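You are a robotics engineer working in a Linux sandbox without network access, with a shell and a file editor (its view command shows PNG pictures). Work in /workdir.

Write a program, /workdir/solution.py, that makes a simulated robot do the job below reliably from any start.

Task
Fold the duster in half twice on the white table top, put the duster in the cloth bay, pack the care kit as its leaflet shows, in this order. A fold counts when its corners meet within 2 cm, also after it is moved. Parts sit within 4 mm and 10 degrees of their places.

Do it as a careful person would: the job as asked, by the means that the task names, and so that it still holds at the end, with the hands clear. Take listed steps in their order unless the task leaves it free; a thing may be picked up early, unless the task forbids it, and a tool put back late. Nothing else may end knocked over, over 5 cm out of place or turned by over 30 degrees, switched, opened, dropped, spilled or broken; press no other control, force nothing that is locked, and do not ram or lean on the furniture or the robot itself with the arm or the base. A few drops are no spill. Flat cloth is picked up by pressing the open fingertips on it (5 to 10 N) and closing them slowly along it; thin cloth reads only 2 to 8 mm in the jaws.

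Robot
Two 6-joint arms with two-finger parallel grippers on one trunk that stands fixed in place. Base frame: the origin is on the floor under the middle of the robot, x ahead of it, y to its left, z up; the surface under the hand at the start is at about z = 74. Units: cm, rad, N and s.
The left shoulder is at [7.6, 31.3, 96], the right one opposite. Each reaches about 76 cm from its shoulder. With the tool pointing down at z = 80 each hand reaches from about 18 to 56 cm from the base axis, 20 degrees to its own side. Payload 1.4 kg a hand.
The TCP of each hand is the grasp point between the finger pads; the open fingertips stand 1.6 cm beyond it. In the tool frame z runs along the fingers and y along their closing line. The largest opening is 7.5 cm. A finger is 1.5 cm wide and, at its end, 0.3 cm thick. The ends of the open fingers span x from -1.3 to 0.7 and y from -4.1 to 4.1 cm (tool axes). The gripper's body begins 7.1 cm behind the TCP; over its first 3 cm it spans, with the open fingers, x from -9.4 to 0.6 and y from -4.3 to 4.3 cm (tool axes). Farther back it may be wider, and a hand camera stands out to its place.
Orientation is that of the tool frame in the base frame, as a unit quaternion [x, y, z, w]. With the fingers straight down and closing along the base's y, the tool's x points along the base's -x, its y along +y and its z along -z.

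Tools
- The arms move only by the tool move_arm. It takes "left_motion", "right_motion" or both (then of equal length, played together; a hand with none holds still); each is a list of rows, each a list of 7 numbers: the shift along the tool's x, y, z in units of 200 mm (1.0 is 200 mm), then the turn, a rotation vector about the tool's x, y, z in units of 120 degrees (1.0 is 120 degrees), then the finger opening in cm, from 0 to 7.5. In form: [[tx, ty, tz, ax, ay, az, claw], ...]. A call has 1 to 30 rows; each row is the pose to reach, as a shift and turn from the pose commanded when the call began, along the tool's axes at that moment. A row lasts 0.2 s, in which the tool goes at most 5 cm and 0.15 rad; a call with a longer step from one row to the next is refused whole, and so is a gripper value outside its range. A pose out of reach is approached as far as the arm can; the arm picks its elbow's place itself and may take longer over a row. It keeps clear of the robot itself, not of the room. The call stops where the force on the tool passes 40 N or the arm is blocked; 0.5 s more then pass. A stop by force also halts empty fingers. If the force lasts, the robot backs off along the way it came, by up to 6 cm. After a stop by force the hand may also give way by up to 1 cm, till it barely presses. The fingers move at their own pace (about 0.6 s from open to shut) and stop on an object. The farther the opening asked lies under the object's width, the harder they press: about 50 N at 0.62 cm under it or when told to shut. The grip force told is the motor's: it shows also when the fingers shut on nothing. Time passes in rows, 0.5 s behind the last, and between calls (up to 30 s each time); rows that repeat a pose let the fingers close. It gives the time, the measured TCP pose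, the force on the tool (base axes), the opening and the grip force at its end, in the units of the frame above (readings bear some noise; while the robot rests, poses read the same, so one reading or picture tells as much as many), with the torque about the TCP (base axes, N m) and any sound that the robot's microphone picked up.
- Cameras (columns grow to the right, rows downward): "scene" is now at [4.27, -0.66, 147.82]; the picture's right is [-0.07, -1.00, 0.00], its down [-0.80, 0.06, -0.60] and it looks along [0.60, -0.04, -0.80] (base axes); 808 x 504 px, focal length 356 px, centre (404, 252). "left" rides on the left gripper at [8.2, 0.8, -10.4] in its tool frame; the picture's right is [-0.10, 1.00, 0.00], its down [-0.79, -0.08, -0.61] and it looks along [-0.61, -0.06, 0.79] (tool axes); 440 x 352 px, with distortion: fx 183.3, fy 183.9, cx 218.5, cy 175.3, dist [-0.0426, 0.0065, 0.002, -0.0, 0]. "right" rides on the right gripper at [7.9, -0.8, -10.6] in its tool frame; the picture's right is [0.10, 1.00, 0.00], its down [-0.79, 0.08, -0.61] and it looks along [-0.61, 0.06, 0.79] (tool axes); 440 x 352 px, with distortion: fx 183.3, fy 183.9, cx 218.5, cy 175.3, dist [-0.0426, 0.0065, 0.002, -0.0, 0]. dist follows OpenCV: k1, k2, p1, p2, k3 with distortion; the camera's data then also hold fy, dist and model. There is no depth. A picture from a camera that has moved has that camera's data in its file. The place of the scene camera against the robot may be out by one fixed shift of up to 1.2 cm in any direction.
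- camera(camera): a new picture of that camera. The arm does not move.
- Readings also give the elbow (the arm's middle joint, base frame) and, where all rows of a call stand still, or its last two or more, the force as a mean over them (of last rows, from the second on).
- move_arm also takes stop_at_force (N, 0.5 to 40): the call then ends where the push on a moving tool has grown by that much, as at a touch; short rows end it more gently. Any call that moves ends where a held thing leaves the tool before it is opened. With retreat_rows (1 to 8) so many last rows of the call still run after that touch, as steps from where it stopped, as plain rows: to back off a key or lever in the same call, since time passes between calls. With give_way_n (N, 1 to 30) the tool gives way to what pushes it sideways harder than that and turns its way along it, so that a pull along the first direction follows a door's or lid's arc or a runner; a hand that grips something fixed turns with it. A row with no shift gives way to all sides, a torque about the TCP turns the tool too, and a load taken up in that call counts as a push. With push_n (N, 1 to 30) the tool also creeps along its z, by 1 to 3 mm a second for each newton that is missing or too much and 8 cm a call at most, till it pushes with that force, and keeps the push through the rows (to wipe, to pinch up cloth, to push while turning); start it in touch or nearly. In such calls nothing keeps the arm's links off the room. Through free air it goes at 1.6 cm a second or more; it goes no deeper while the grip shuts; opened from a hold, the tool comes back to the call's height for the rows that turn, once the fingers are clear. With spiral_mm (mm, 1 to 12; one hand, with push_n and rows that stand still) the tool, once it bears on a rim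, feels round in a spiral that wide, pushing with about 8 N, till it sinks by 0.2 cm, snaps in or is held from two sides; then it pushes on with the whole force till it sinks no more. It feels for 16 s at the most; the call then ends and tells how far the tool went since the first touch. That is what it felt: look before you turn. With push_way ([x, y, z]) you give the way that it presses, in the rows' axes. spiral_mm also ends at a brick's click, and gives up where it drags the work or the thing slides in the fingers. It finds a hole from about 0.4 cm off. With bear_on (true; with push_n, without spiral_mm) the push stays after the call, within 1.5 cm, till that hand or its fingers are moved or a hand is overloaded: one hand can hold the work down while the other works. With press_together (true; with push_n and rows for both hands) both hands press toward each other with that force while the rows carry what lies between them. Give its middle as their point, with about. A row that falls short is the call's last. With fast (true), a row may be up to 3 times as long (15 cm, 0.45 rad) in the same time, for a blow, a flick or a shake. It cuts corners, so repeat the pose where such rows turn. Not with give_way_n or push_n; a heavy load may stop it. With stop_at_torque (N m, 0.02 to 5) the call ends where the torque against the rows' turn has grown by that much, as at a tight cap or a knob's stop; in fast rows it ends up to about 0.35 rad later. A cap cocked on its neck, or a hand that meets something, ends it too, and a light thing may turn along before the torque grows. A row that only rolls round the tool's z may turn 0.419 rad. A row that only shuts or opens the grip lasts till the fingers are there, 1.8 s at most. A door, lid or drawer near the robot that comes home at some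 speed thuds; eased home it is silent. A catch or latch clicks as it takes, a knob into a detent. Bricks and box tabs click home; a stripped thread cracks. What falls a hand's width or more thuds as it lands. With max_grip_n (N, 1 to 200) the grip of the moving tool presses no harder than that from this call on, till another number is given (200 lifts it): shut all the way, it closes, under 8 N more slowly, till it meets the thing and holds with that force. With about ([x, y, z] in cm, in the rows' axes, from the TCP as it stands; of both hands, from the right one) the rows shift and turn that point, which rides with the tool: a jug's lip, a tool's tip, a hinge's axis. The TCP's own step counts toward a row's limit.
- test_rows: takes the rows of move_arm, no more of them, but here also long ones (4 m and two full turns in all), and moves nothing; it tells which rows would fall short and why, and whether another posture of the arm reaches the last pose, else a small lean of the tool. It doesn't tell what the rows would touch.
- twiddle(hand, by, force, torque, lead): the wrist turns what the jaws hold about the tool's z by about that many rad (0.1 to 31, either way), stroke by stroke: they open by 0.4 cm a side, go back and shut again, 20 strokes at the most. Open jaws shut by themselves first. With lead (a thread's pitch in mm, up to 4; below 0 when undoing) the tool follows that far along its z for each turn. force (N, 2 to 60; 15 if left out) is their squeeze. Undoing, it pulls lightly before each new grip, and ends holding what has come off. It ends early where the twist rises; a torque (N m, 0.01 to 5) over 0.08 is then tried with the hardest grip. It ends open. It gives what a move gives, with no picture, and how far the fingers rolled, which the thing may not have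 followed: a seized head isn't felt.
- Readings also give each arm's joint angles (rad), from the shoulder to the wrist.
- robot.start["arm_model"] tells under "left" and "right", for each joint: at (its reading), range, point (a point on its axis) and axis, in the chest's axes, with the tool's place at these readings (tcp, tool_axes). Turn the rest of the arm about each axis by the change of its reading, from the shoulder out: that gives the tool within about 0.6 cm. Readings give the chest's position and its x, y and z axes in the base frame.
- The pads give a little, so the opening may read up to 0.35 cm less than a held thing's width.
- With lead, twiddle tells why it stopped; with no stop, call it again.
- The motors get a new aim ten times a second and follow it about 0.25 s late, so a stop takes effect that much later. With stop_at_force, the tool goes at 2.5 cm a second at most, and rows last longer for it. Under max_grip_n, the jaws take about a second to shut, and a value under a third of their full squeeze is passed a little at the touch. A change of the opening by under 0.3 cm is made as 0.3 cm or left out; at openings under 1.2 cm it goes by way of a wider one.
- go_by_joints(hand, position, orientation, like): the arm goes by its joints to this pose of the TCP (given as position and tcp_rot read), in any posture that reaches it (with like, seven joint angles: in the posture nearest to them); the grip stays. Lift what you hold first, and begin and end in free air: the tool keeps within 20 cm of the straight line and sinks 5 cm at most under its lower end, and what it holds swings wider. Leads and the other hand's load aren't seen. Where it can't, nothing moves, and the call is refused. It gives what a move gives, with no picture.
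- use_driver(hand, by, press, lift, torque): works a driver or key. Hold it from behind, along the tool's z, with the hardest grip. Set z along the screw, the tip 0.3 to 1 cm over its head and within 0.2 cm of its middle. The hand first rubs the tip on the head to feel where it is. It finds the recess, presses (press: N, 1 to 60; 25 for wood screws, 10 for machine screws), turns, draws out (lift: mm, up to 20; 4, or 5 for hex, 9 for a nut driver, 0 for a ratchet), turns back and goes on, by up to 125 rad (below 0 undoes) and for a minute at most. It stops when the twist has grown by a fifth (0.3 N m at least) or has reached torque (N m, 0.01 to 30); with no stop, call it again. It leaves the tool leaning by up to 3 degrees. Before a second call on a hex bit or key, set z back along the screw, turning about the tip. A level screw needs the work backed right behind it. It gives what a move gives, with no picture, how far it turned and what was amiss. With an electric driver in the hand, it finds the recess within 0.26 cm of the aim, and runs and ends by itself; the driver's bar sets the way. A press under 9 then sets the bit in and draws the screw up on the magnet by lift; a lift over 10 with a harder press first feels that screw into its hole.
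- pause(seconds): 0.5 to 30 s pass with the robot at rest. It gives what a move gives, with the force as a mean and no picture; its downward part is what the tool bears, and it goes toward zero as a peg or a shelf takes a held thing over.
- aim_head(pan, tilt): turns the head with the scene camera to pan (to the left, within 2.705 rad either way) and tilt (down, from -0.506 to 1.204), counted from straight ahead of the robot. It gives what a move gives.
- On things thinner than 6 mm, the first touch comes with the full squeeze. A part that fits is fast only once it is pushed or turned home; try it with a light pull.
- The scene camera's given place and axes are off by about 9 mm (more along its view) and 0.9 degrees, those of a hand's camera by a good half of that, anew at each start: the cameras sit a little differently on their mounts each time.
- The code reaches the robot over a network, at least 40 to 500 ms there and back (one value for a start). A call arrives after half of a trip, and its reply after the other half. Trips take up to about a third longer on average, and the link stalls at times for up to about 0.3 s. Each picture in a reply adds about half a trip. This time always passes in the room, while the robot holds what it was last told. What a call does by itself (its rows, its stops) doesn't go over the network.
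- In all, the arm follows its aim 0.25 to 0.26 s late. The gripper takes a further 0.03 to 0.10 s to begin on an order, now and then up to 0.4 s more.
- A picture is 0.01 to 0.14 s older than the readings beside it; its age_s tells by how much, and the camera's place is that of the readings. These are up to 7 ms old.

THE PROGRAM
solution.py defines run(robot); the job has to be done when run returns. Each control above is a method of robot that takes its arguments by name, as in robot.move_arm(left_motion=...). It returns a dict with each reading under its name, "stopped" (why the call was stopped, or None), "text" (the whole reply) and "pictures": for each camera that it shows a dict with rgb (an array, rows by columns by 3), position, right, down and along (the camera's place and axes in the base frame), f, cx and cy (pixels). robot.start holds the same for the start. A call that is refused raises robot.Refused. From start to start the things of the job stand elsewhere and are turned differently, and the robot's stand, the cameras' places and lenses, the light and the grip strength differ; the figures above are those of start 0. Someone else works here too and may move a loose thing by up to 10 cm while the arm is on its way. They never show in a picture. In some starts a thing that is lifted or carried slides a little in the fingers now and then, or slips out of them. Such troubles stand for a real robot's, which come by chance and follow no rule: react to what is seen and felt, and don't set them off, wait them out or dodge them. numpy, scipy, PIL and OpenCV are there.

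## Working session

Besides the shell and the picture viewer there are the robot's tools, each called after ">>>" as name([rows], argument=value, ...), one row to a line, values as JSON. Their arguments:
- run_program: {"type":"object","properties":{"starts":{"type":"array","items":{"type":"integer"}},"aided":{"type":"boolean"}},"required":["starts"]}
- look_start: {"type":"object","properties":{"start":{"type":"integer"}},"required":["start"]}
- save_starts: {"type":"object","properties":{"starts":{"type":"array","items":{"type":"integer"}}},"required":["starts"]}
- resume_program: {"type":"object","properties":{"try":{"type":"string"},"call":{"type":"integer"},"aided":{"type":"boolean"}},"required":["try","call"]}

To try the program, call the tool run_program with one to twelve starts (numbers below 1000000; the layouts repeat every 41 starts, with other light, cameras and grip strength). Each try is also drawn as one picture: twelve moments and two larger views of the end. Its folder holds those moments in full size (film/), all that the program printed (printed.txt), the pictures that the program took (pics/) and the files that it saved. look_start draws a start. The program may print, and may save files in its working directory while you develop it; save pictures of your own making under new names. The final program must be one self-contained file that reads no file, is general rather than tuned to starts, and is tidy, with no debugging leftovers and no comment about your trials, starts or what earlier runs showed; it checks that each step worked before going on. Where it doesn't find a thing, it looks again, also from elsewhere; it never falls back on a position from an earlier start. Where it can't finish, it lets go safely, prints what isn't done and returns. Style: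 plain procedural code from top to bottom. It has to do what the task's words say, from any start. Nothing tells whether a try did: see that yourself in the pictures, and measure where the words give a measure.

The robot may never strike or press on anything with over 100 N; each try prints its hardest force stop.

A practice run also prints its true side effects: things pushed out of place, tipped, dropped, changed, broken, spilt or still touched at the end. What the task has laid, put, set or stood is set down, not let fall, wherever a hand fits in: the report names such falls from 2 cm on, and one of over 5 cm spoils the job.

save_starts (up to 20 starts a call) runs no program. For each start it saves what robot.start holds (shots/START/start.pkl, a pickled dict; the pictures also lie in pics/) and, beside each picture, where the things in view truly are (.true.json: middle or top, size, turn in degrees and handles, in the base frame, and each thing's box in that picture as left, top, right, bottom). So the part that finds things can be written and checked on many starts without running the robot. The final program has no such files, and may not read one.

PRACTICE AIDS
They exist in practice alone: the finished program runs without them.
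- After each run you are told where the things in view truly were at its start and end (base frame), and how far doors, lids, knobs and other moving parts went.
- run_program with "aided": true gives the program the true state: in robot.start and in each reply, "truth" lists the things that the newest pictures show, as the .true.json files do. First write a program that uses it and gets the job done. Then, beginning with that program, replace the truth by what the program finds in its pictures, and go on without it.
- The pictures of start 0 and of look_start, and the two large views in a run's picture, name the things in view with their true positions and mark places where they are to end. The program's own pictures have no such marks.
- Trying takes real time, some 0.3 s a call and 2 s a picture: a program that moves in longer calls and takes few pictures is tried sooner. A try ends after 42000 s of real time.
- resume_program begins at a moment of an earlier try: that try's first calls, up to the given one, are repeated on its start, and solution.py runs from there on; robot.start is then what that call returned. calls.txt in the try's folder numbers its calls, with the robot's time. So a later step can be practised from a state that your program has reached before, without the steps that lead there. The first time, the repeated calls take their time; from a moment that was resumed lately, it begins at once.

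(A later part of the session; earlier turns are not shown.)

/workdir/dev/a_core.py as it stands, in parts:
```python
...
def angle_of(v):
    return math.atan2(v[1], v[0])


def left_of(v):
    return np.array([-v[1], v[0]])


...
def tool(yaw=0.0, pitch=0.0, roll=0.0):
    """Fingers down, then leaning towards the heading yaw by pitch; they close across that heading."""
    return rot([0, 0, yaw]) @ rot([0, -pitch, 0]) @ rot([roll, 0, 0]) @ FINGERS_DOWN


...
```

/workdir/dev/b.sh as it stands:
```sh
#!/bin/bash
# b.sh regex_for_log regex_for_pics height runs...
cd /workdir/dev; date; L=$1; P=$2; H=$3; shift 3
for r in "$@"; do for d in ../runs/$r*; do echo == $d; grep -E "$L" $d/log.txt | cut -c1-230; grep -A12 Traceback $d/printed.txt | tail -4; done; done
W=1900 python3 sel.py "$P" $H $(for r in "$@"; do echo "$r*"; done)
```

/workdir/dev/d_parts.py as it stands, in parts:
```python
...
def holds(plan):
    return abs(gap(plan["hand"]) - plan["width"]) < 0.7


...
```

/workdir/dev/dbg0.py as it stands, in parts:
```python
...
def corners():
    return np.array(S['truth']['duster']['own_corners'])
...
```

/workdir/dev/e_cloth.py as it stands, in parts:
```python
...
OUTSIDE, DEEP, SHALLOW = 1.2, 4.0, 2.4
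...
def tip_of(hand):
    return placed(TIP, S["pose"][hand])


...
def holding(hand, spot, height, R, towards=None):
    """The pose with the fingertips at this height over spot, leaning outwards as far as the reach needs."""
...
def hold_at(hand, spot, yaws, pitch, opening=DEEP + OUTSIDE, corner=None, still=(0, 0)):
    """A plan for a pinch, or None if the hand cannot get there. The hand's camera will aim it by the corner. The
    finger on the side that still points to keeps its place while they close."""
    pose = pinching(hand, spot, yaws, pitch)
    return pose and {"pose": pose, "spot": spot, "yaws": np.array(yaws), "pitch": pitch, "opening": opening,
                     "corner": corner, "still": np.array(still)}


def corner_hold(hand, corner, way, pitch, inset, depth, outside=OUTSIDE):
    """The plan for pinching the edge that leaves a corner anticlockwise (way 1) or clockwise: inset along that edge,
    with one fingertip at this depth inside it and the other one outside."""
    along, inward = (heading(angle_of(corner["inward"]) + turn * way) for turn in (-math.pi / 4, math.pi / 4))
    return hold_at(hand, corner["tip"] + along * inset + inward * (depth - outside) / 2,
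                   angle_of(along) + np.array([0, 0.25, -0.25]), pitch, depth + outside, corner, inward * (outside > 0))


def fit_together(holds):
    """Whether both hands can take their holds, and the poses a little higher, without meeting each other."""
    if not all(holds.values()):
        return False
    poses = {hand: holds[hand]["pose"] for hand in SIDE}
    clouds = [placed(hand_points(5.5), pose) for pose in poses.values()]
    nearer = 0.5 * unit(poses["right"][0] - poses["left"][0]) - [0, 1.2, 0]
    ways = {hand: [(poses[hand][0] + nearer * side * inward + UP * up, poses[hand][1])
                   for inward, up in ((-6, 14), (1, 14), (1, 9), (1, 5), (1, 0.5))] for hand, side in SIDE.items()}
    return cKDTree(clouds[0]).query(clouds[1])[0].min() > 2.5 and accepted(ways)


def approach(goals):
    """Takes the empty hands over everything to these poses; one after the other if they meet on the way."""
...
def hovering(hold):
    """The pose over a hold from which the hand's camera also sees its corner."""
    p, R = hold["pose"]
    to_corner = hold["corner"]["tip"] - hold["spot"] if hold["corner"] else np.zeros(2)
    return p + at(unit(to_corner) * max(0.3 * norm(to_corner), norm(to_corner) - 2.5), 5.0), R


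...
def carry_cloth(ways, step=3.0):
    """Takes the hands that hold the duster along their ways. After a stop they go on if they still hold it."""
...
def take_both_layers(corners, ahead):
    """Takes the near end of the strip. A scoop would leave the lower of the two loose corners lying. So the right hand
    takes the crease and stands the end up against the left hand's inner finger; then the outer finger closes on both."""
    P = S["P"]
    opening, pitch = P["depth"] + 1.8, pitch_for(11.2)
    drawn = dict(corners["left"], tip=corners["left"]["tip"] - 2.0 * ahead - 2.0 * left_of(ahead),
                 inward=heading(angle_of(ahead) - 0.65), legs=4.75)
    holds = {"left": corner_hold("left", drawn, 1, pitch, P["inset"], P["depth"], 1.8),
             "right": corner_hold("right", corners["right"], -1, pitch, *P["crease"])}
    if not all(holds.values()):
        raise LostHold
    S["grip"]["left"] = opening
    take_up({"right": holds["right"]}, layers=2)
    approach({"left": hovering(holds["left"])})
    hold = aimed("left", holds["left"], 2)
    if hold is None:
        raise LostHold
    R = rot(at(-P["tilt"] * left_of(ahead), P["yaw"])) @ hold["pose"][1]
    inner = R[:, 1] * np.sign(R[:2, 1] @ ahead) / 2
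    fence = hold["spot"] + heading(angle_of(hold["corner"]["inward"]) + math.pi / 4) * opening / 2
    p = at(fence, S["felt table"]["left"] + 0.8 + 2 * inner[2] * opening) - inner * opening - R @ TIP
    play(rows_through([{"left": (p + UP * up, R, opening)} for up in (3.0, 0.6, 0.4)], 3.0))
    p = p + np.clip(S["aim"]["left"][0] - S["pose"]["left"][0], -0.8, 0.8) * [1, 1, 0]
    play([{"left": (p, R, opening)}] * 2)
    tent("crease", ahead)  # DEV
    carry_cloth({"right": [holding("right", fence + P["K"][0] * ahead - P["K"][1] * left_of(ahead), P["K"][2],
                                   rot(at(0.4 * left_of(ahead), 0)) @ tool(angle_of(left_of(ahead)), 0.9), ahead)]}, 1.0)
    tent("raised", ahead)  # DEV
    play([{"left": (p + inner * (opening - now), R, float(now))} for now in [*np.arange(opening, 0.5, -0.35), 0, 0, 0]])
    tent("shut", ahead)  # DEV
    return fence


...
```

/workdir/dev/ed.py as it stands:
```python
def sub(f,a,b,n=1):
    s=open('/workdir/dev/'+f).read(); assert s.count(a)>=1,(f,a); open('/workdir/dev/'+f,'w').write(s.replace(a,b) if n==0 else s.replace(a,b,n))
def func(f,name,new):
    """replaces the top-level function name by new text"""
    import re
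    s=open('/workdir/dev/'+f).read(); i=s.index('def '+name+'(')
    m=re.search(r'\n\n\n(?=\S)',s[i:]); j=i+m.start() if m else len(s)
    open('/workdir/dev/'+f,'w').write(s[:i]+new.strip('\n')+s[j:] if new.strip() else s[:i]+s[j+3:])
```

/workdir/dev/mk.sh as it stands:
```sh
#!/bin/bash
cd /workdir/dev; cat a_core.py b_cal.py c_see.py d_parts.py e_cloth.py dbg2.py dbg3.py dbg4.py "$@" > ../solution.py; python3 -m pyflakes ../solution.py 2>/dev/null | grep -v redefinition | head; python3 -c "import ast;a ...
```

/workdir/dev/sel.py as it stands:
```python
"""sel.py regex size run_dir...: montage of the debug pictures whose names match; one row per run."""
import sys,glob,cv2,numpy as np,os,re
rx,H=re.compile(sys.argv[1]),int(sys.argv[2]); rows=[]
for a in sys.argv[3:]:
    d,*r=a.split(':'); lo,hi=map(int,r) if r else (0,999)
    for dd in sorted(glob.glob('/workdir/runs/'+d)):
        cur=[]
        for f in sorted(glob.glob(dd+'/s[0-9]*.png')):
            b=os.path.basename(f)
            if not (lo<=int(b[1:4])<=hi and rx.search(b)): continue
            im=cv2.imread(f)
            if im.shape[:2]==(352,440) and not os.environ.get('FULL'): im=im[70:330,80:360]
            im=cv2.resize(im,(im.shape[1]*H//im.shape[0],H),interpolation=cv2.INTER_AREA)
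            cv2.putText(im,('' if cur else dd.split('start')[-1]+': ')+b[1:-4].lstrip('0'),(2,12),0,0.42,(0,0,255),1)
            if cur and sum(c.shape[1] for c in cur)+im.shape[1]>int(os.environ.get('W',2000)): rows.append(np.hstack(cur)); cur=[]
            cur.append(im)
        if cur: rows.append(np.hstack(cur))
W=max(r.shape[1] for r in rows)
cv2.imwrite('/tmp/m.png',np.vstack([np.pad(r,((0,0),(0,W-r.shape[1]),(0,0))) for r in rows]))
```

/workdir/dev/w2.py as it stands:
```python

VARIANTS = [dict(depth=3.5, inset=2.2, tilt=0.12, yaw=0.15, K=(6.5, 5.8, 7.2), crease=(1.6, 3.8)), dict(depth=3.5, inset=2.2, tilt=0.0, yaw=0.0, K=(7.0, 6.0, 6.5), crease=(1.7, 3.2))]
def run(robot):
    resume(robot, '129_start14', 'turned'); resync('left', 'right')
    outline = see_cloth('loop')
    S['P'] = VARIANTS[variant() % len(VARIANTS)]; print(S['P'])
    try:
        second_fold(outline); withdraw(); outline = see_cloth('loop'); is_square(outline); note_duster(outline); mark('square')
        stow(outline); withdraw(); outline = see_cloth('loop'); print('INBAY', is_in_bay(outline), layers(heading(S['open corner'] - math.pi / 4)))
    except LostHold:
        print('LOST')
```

View /tmp/m.png

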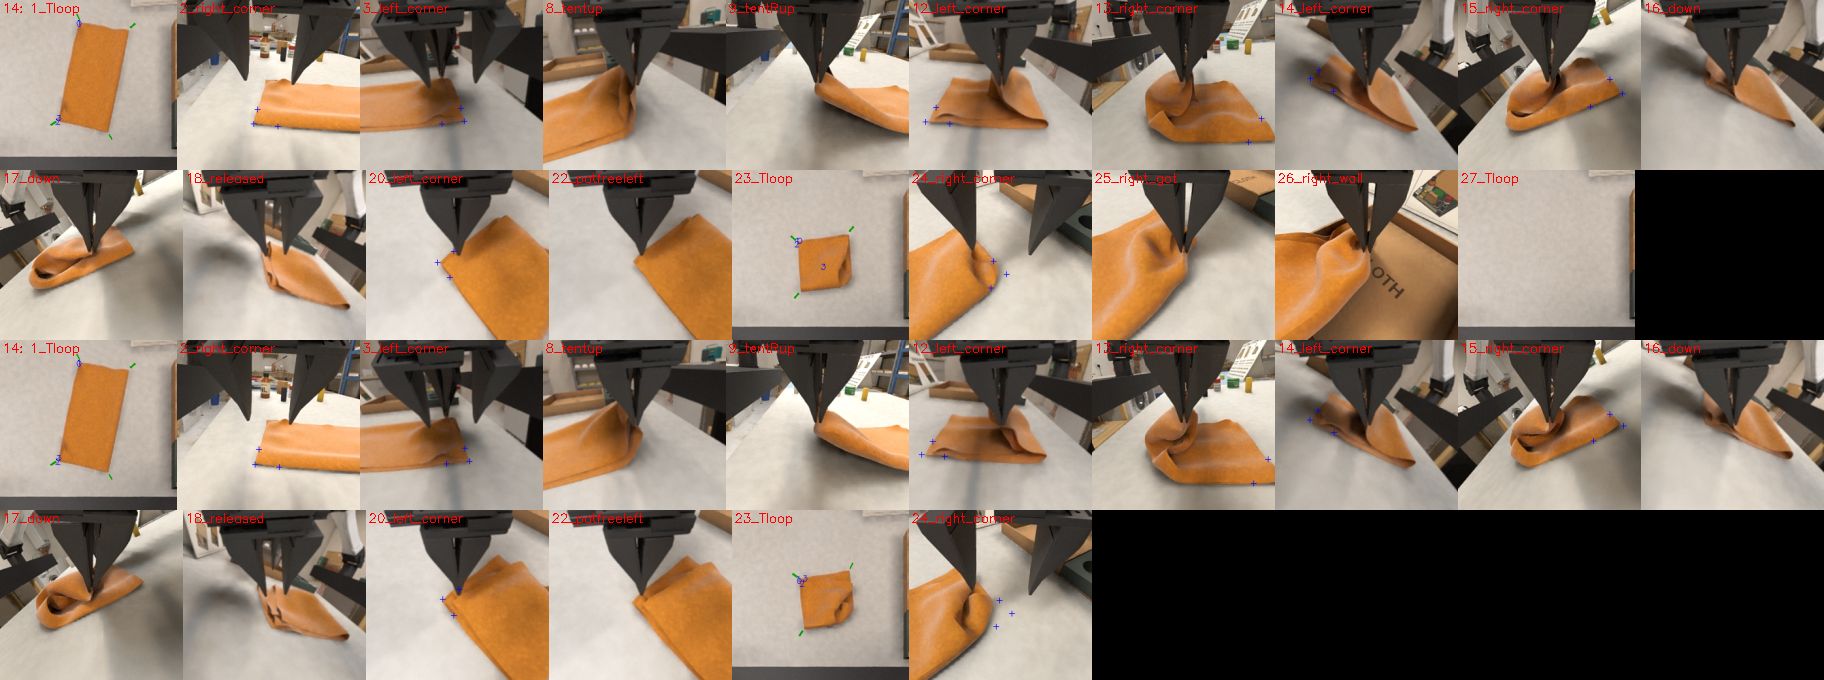

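```bash
cd /workdir/dev; cat > /tmp/e.py <<'EOF'
from ed import *
sub('e_cloth.py','''def fit_together(holds):''','''def tip_hold(hand, corner, way, pitch, depth):
    """The plan for scooping up a corner along its diagonal, with the hand turned a quarter to the left (way 1) or
    to the right of it. At the end of a crease this takes all layers alike."""
    inward = corner["inward"]
    return hold_at(hand, corner["tip"] + inward * (depth - OUTSIDE) / 2,
                   angle_of(inward) + way * (math.pi / 2 - np.array([0, 0.2, -0.2, 0.4])), pitch, depth + OUTSIDE, corner, inward)


def fit_together(holds):''')
sub('e_cloth.py','''corner_hold("right", corners["right"], -1, pitch, *P["crease"])}''','''tip_hold("right", corners["right"], 1, *P["crease"])}''')
sub('w2.py','crease=(1.6, 3.8)','crease=(0.2, 4.6)')
sub('w2.py','crease=(1.7, 3.2)','crease=(0.2, 3.6)')
sub('w2.py','tilt=0.12, yaw=0.15, K=(6.5, 5.8, 7.2)','tilt=0.0, yaw=0.0, K=(7.0, 5.8, 6.5)')
EOF
PYTHONPATH=. python3 /tmp/e.py; ./mk.sh w2.py; rm -rf /tmp/variant; mkdir -p /tmp/variant; cat t13.py | head -30
```

```text
from mock import *
M=load('128_start14','half'); S=M.S; M.print=lambda *a:None
S['P']=M.VARIANTS[0]
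M.turn_strip(outline_of(M,np.array([36,0.5]),1.57,29,14.5)); M.withdraw()
M.second_fold(outline_of(M,S['zone']+[17,-1],0,29,14.5)); print(S['robot'].t)
print(M.rectangle_of(outline_of(M,np.array([36,0.5]),1.57,29,14.5)))
```

>>> resume_program(try="129_start14", call=285, aided=true)

```text
start 14: the program ran to its end; ended at 473 s after 29 calls; force stops 0; side effects: ck cloth is still touched; picture: runs/140_start14/film.png
truly, at the start (base frame, cm): duster middle [35.6, 2.2, 76.0], its own corners [[30.9, 1.5, 74.1], [37.1, -7.0, 74.1], [29.6, -0.6, 76.0], [33.2, 14.6, 74.1]], 22% lying open; white table top top [51.0, -2.0, 74.0], turned -90.0 degrees; cloth bay top [44.5, -34.5, 74.4], turned -90.0 degrees; worktop oil bottle middle [31.4, 37.7, 79.6], turned 133.0 degrees; green beeswax tin middle [48.7, 27.4, 76.3], turned -168.0 degrees; touch up pot middle [45.0, 39.6, 76.9], turned 2.0 degrees; cork block middle [34.3, 27.7, 77.7], turned 118.0 degrees; brown filler stick middle [22.6, 14.2, 77.0], turned 57.0 degrees; white filler stick middle [23.5, 41.7, 77.0], turned 75.0 degrees; black filler stick middle [34.0, 18.7, 77.0], turned 141.0 degrees; yellow filler stick middle [56.1, 31.6, 77.0], turned -2.0 degrees; care kit caddy middle [38.1, -34.5, 75.7], turned -90.0 degrees
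truly, at the end (base frame, cm): duster middle [40.9, -1.3, 74.4], its own corners [[55.8, 2.5, 74.4], [56.3, 2.6, 74.3], [27.7, 8.3, 74.6], [28.3, 7.4, 74.5]], 50% lying open; white table top top [51.0, -2.0, 74.0], turned -90.0 degrees; worktop oil bottle middle [31.4, 37.7, 79.6], turned 133.0 degrees; green beeswax tin middle [53.8, 44.8, 76.3], turned -147.0 degrees; touch up pot middle [45.0, 39.6, 76.9], turned 2.0 degrees; cork block middle [42.3, 49.0, 77.7], turned 118.0 degrees; brown filler stick middle [32.4, 47.2, 77.0], turned 122.0 degrees; white filler stick middle [23.5, 41.7, 77.0], turned 75.0 degrees; black filler stick middle [38.5, 30.8, 77.0], turned -178.0 degrees; yellow filler stick middle [56.1, 31.6, 77.0], turned -2.0 degrees; care kit caddy middle [38.1, -34.5, 75.7], turned -90.0 degrees
```

>>> resume_program(try="129_start14", call=285, aided=true)

```text
start 14: the program ran to its end; ended at 475 s after 31 calls; force stops 0; side effects: ck cloth is still touched; picture: runs/141_start14/film.png
truly, at the start (base frame, cm): duster middle [35.6, 2.2, 76.0], its own corners [[30.9, 1.5, 74.1], [37.1, -7.0, 74.1], [29.6, -0.6, 76.0], [33.2, 14.6, 74.1]], 22% lying open; white table top top [51.0, -2.0, 74.0], turned -90.0 degrees; cloth bay top [44.5, -34.5, 74.4], turned -90.0 degrees; worktop oil bottle middle [31.4, 37.7, 79.6], turned 133.0 degrees; green beeswax tin middle [48.7, 27.4, 76.3], turned -168.0 degrees; touch up pot middle [45.0, 39.6, 76.9], turned 2.0 degrees; cork block middle [34.3, 27.7, 77.7], turned 118.0 degrees; brown filler stick middle [22.6, 14.2, 77.0], turned 57.0 degrees; white filler stick middle [23.5, 41.7, 77.0], turned 75.0 degrees; black filler stick middle [34.0, 18.7, 77.0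], turned 141.0 degrees; yellow filler stick middle [56.1, 31.6, 77.0], turned -2.0 degrees; care kit caddy middle [38.1, -34.5, 75.7], turned -90.0 degrees
truly, at the end (base frame, cm): duster middle [40.7, -1.4, 74.3], its own corners [[55.7, 2.4, 74.4], [56.2, 2.5, 74.3], [27.5, 8.3, 74.4], [28.4, 7.7, 74.5]], 51% lying open; white table top top [51.0, -2.0, 74.0], turned -90.0 degrees; worktop oil bottle middle [31.4, 37.7, 79.6], turned 133.0 degrees; green beeswax tin middle [53.8, 44.8, 76.3], turned -147.0 degrees; touch up pot middle [45.0, 39.6, 76.9], turned 2.0 degrees; cork block middle [42.3, 49.0, 77.7], turned 118.0 degrees; brown filler stick middle [32.4, 47.2, 77.0], turned 122.0 degrees; white filler stick middle [23.5, 41.7, 77.0], turned 75.0 degrees; black filler stick middle [38.5, 30.8, 77.0], turned -178.0 degrees; yellow filler stick middle [56.1, 31.6, 77.0], turned -2.0 degrees; care kit caddy middle [38.1, -34.5, 75.7], turned -90.0 degrees
```

```bash
cd /workdir/dev; ./b.sh 'depth|pinch|TENT|far |DOWN|RELEASED|PATTED|GOT|WALL|INBAY|LOST|is_square' 'tentRraised|tentshut|tentup|tentRup|down|released|patfree|loop|got|wall|right_corner' 170 140 141
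```

```text
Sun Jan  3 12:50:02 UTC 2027
== ../runs/140_start14
 434.4 {'depth': 3.5, 'inset': 2.2, 'tilt': 0.0, 'yaw': 0.0, 'K': (7.0, 5.8, 6.5), 'crease': (0.2, 4.6)}
 455.1    pinch right [27.01 -4.12] open 5.8 down [-0.04 -0.12 -0.27] got [ 1.48  0.84 -0.21] gap 0.89 (3, [0.1, 11.7, -1.9])
 461.2    PLAY None ['left hand out of reach, approached as far as the arm can: row 25 (row 25: the arm would meet the other arm; short by 1.4 cm and 0.052 rad)']
 473.0    PLAY None ['left hand out of reach, approached as far as the arm can: row 25 (row 25: the arm would meet the other arm; short by 2.1 cm and 0.087 rad)']
 473.0 LOST
== ../runs/141_start14
 434.4 {'depth': 3.5, 'inset': 2.2, 'tilt': 0.0, 'yaw': 0.0, 'K': (7.0, 6.0, 6.5), 'crease': (0.2, 3.6)}
 457.0    pinch right [26.57 -4.56] open 4.8 down [-0.05 -0.19 -0.27] got [ 1.46  0.97 -0.2 ] gap 0.18 (3, [0.7, 12.2, -1.9])
 463.0    PLAY None ['left hand out of reach, approached as far as the arm can: row 25 (row 25: the arm would meet the other arm; short by 1.4 cm and 0.052 rad)']
 474.8    PLAY None ['left hand out of reach, approached as far as the arm can: row 25 (row 25: the arm would meet the other arm; short by 1.4 cm and 0.052 rad)']
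 474.8 LOST
```

View /tmp/m.png

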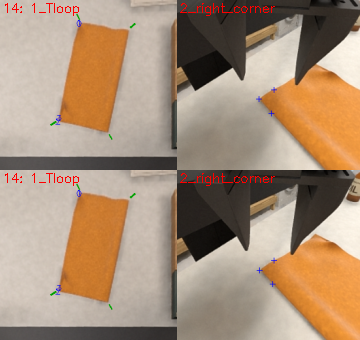

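```bash
cd /workdir/dev; cat > /tmp/e.py <<'EOF'
from ed import *
sub('e_cloth.py','''    approach({"left": hovering(holds["left"])})
''','''    leaning = tool(angle_of(left_of(ahead)), 0.9)
    carry_cloth({"right": [holding("right", tip_of("right")[:2], 2.5, leaning)]})
    approach({"left": hovering(holds["left"])})
''')
sub('e_cloth.py','''@ tool(angle_of(left_of(ahead)), 0.9), ahead)]}, 1.0)''','''@ leaning, ahead)]}, 1.0)''')
sub('w2.py','crease=(0.2, 4.6)','crease=(0.2, 4.0)')
sub('w2.py','crease=(0.2, 3.6)','crease=(0.2, 3.4)')
EOF
PYTHONPATH=. python3 /tmp/e.py; ./mk.sh w2.py; rm -rf /tmp/variant; mkdir -p /tmp/variant; grep -n "bear" ../runs/141*/log.txt
```

```text
4: 447.6    bear right -1.00 5.8 [-0.19 -0.3 ]
5: 448.8    bear right -1.00 10.5 [-0.18 -0.25]
6: 450.0    bear right -0.89 8.8 [-0.15 -0.19]
7: 451.2    bear right 0.86 8.1 [-0.13 -0.12]
8: 452.4    bear right 0.36 7.8 [-0.05 -0.19]
```

>>> resume_program(try="129_start14", call=285, aided=true)

```text
start 14: the program ran to its end; ended at 492 s after 43 calls; force stops 0; side effects: ck cloth is still touched; picture: runs/142_start14/film.png
truly, at the start (base frame, cm): duster middle [35.6, 2.2, 76.0], its own corners [[30.9, 1.5, 74.1], [37.1, -7.0, 74.1], [29.6, -0.6, 76.0], [33.2, 14.6, 74.1]], 22% lying open; white table top top [51.0, -2.0, 74.0], turned -90.0 degrees; cloth bay top [44.5, -34.5, 74.4], turned -90.0 degrees; worktop oil bottle middle [31.4, 37.7, 79.6], turned 133.0 degrees; green beeswax tin middle [48.7, 27.4, 76.3], turned -168.0 degrees; touch up pot middle [45.0, 39.6, 76.9], turned 2.0 degrees; cork block middle [34.3, 27.7, 77.7], turned 118.0 degrees; brown filler stick middle [22.6, 14.2, 77.0], turned 57.0 degrees; white filler stick middle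 [23.5, 41.7, 77.0], turned 75.0 degrees; black filler stick middle [34.0, 18.7, 77.0], turned 141.0 degrees; yellow filler stick middle [56.1, 31.6, 77.0], turned -2.0 degrees; care kit caddy middle [38.1, -34.5, 75.7], turned -90.0 degrees
truly, at the end (base frame, cm): duster middle [34.0, -0.1, 75.7], its own corners [[45.0, 2.5, 76.7], [44.1, 7.2, 74.5], [34.2, 9.3, 81.3], [30.6, -1.6, 74.2]], 30% lying open; white table top top [51.0, -2.0, 74.0], turned -90.0 degrees; cloth bay top [44.5, -34.5, 74.4], turned -90.0 degrees; worktop oil bottle middle [31.4, 37.7, 79.6], turned 133.0 degrees; green beeswax tin middle [53.8, 44.8, 76.3], turned -147.0 degrees; touch up pot middle [45.0, 39.6, 76.9], turned 2.0 degrees; cork block middle [42.3, 49.0, 77.7], turned 118.0 degrees; white filler stick middle [23.5, 41.7, 77.0], turned 75.0 degrees; black filler stick middle [38.5, 30.8, 77.0], turned -178.0 degrees; yellow filler stick middle [56.1, 31.6, 77.0], turned -2.0 degrees; care kit caddy middle [38.1, -34.5, 75.7], turned -90.0 degrees
```

>>> resume_program(try="129_start14", call=285, aided=true)

```text
start 14: the program ran to its end; ended at 595 s after 107 calls; force stops 0; side effects: none; picture: runs/143_start14/film.png
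truly, at the start (base frame, cm): duster middle [35.6, 2.2, 76.0], its own corners [[30.9, 1.5, 74.1], [37.1, -7.0, 74.1], [29.6, -0.6, 76.0], [33.2, 14.6, 74.1]], 22% lying open; white table top top [51.0, -2.0, 74.0], turned -90.0 degrees; cloth bay top [44.5, -34.5, 74.4], turned -90.0 degrees; worktop oil bottle middle [31.4, 37.7, 79.6], turned 133.0 degrees; green beeswax tin middle [48.7, 27.4, 76.3], turned -168.0 degrees; touch up pot middle [45.0, 39.6, 76.9], turned 2.0 degrees; cork block middle [34.3, 27.7, 77.7], turned 118.0 degrees; brown filler stick middle [22.6, 14.2, 77.0], turned 57.0 degrees; white filler stick middle [23.5, 41.7, 77.0], turned 75.0 degrees; black filler stick middle [34.0, 18.7, 77.0], turned 141.0 degrees; yellow filler stick middle [56.1, 31.6, 77.0], turned -2.0 degrees; care kit caddy middle [38.1, -34.5, 75.7], turned -90.0 degrees
truly, at the end (base frame, cm): duster middle [42.4, -34.3, 75.0], its own corners [[34.6, -28.0, 74.5], [34.2, -28.2, 74.5], [36.0, -26.8, 74.7], [37.5, -34.0, 74.6]], 26% lying open; white table top top [51.0, -2.0, 74.0], turned -90.0 degrees; cloth bay top [44.5, -34.5, 74.4], turned -90.0 degrees; worktop oil bottle middle [31.4, 37.7, 79.6], turned 133.0 degrees; green beeswax tin middle [53.8, 44.8, 76.3], turned -147.0 degrees; touch up pot middle [45.0, 39.6, 76.9], turned 2.0 degrees; cork block middle [42.3, 49.0, 77.7], turned 118.0 degrees; brown filler stick middle [32.4, 47.2, 77.0], turned 122.0 degrees; white filler stick middle [23.5, 41.7, 77.0], turned 75.0 degrees; black filler stick middle [38.5, 30.8, 77.0], turned -178.0 degrees; yellow filler stick middle [56.1, 31.6, 77.0], turned -2.0 degrees; care kit caddy middle [38.1, -34.5, 75.7], turned -90.0 degrees; folded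 shorts middle [36.0, 78.8, 76.4], turned -89.0 degrees; folded shorts middle [35.4, 77.9, 74.8], turned -91.0 degrees
```

```bash
cd /workdir/dev; ./b.sh 'depth|pinch|TENT|far |DOWN|RELEASED|PATTED|GOT|WALL|INBAY|LOST|is_square' 'tentRraised|tentshut|tentup|tentRup|down|released|patfree|loop|got|wall|right_corner' 170 142 143
```

```text
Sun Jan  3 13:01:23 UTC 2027
== ../runs/142_start14
 434.4 {'depth': 3.5, 'inset': 2.2, 'tilt': 0.0, 'yaw': 0.0, 'K': (7.0, 5.8, 6.5), 'crease': (0.2, 4.0)}
 458.4    pinch right [26.84 -4.35] open 5.2 down [-0.01 -0.11 -0.29] got [ 1.7   1.23 -0.22] gap 0.15 (3, [-0.4, 11.7, -1.9])
 470.9 TENT crease top/bottom [[-0.5, -1.5, 0.2], [-0.8, -3.7, 0.7]] tipz 0.66 K [2.4 8.4 2.5] F 0.3 5.25 0.15 far [56.   3.  74.2]
 473.7 TENT raised top/bottom [[1.6, 0.3, 3.7], [-0.1, -3.4, 2.0]] tipz 0.66 K [9.7 5.4 6.4] F 0.3 5.25 0.15 far [56.   3.  74.1]
 478.0 TENT shut top/bottom [[-0.0, 1.3, 3.9], [-0.3, -3.4, 1.6]] tipz 0.66 K [7.1 5.4 6.4] F 1.0 0.18 0.15 far [55.   3.6 74.2]
 480.2 TENT up top/bottom [[-0.1, 1.3, 9.3], [0.1, -3.5, 7.7]] tipz 6.53 K [ 0.3 11.5  7.3] F -0.8 0.18 0.15 far [55.   3.6 74.1]
 491.5 far (0.9 -4.7 2.2) (-13.5 -8.8 -0.3) (-9.9 2.1 6.8) max 16.1
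 491.5 LOST
== ../runs/143_start14
 434.4 {'depth': 3.5, 'inset': 2.2, 'tilt': 0.0, 'yaw': 0.0, 'K': (7.0, 6.0, 6.5), 'crease': (0.2, 3.4)}
 458.0    pinch right [26.67 -4.59] open 4.6 down [-0.08 -0.18 -0.28] got [ 1.47  1.14 -0.19] gap 0.0 (3, [0.9, 12.3, -1.9])
 474.8    pinch right [26.52 -4.29] open 5.4 down [-0.02 -0.08 -0.28] got [ 1.25  0.91 -0.24] gap 0.22 (3, [-1.7, 10.4, -1.9])
 487.1 TENT crease top/bottom [[-0.6, -0.0, 0.7], [-0.9, -3.2, 0.7]] tipz 0.77 K [3.7 8.3 2.5] F 0.3 5.33 0.22 far [53.3  1.8 74.2]
 489.6 TENT raised top/bottom [[2.1, 0.9, 5.4], [0.7, -1.7, 3.3]] tipz 0.76 K [9.6 5.6 6.3] F -0.1 5.33 0.22 far [53.3  1.8 74.2]
 493.9 TENT shut top/bottom [[-0.2, 1.9, 5.1], [-0.1, -1.4, 3.5]] tipz 0.70 K [7.  5.7 6.3] F 0.3 0.18 0.22 far [52.9  2.3 74.2]
 495.9 TENT up top/bottom [[3.2, 0.8, 8.2], [0.0, -1.3, 9.7]] tipz 6.83 K [ 0.1 10.8  7.4] F -1.0 0.18 0.22 far [51.1  2.3 74.2]
 507.4 far (0.0 -0.3 0.1) (-10.5 -2.4 2.7) (-7.6 2.3 9.2) max 12.2
 512.1 DOWN left tip-far [-2.8  -0.62] [[2.9, -0.5, -1.0], [2.8, -0.2, -1.1], [1.9, 0.8, 2.4], [-4.2, -3.0, 0.3]]
 512.1 DOWN right tip-far [-3.17  3.73] []
 515.6 RELEASED (0.2 -0.5 0.0) (-6.7 -3.1 1.1) (0.3 1.0 0.5) max 8.1
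 538.8 PATTED (0.3 -0.3 0.0) (-6.7 -2.9 0.4) (0.1 1.4 0.0) max 8.0
 543.9 is_square 14.993651390075684 16.027620315551758 0.8576689988940388
 575.5    pinch right [29.41 -7.34] open 6.2 down [-0.03  0.08 -0.31] got [ 1.18  1.13 -0.26] gap 0.3 (3, [4.5, 8.8, -1.4])
 575.5 GOT (0.3 -0.5 0.0) (-6.7 -2.0 0.2) (-0.1 0.9 0.2) max 7.2
 584.2 WALL (0.2 -0.5 0.0) (-6.0 -2.8 0.9) (1.3 -1.2 0.4) max 7.5
 595.0 INBAY True (0.2 -0.4 0.0) (-5.5 -3.8 0.1) (1.6 -1.7 0.2) max 7.4
```

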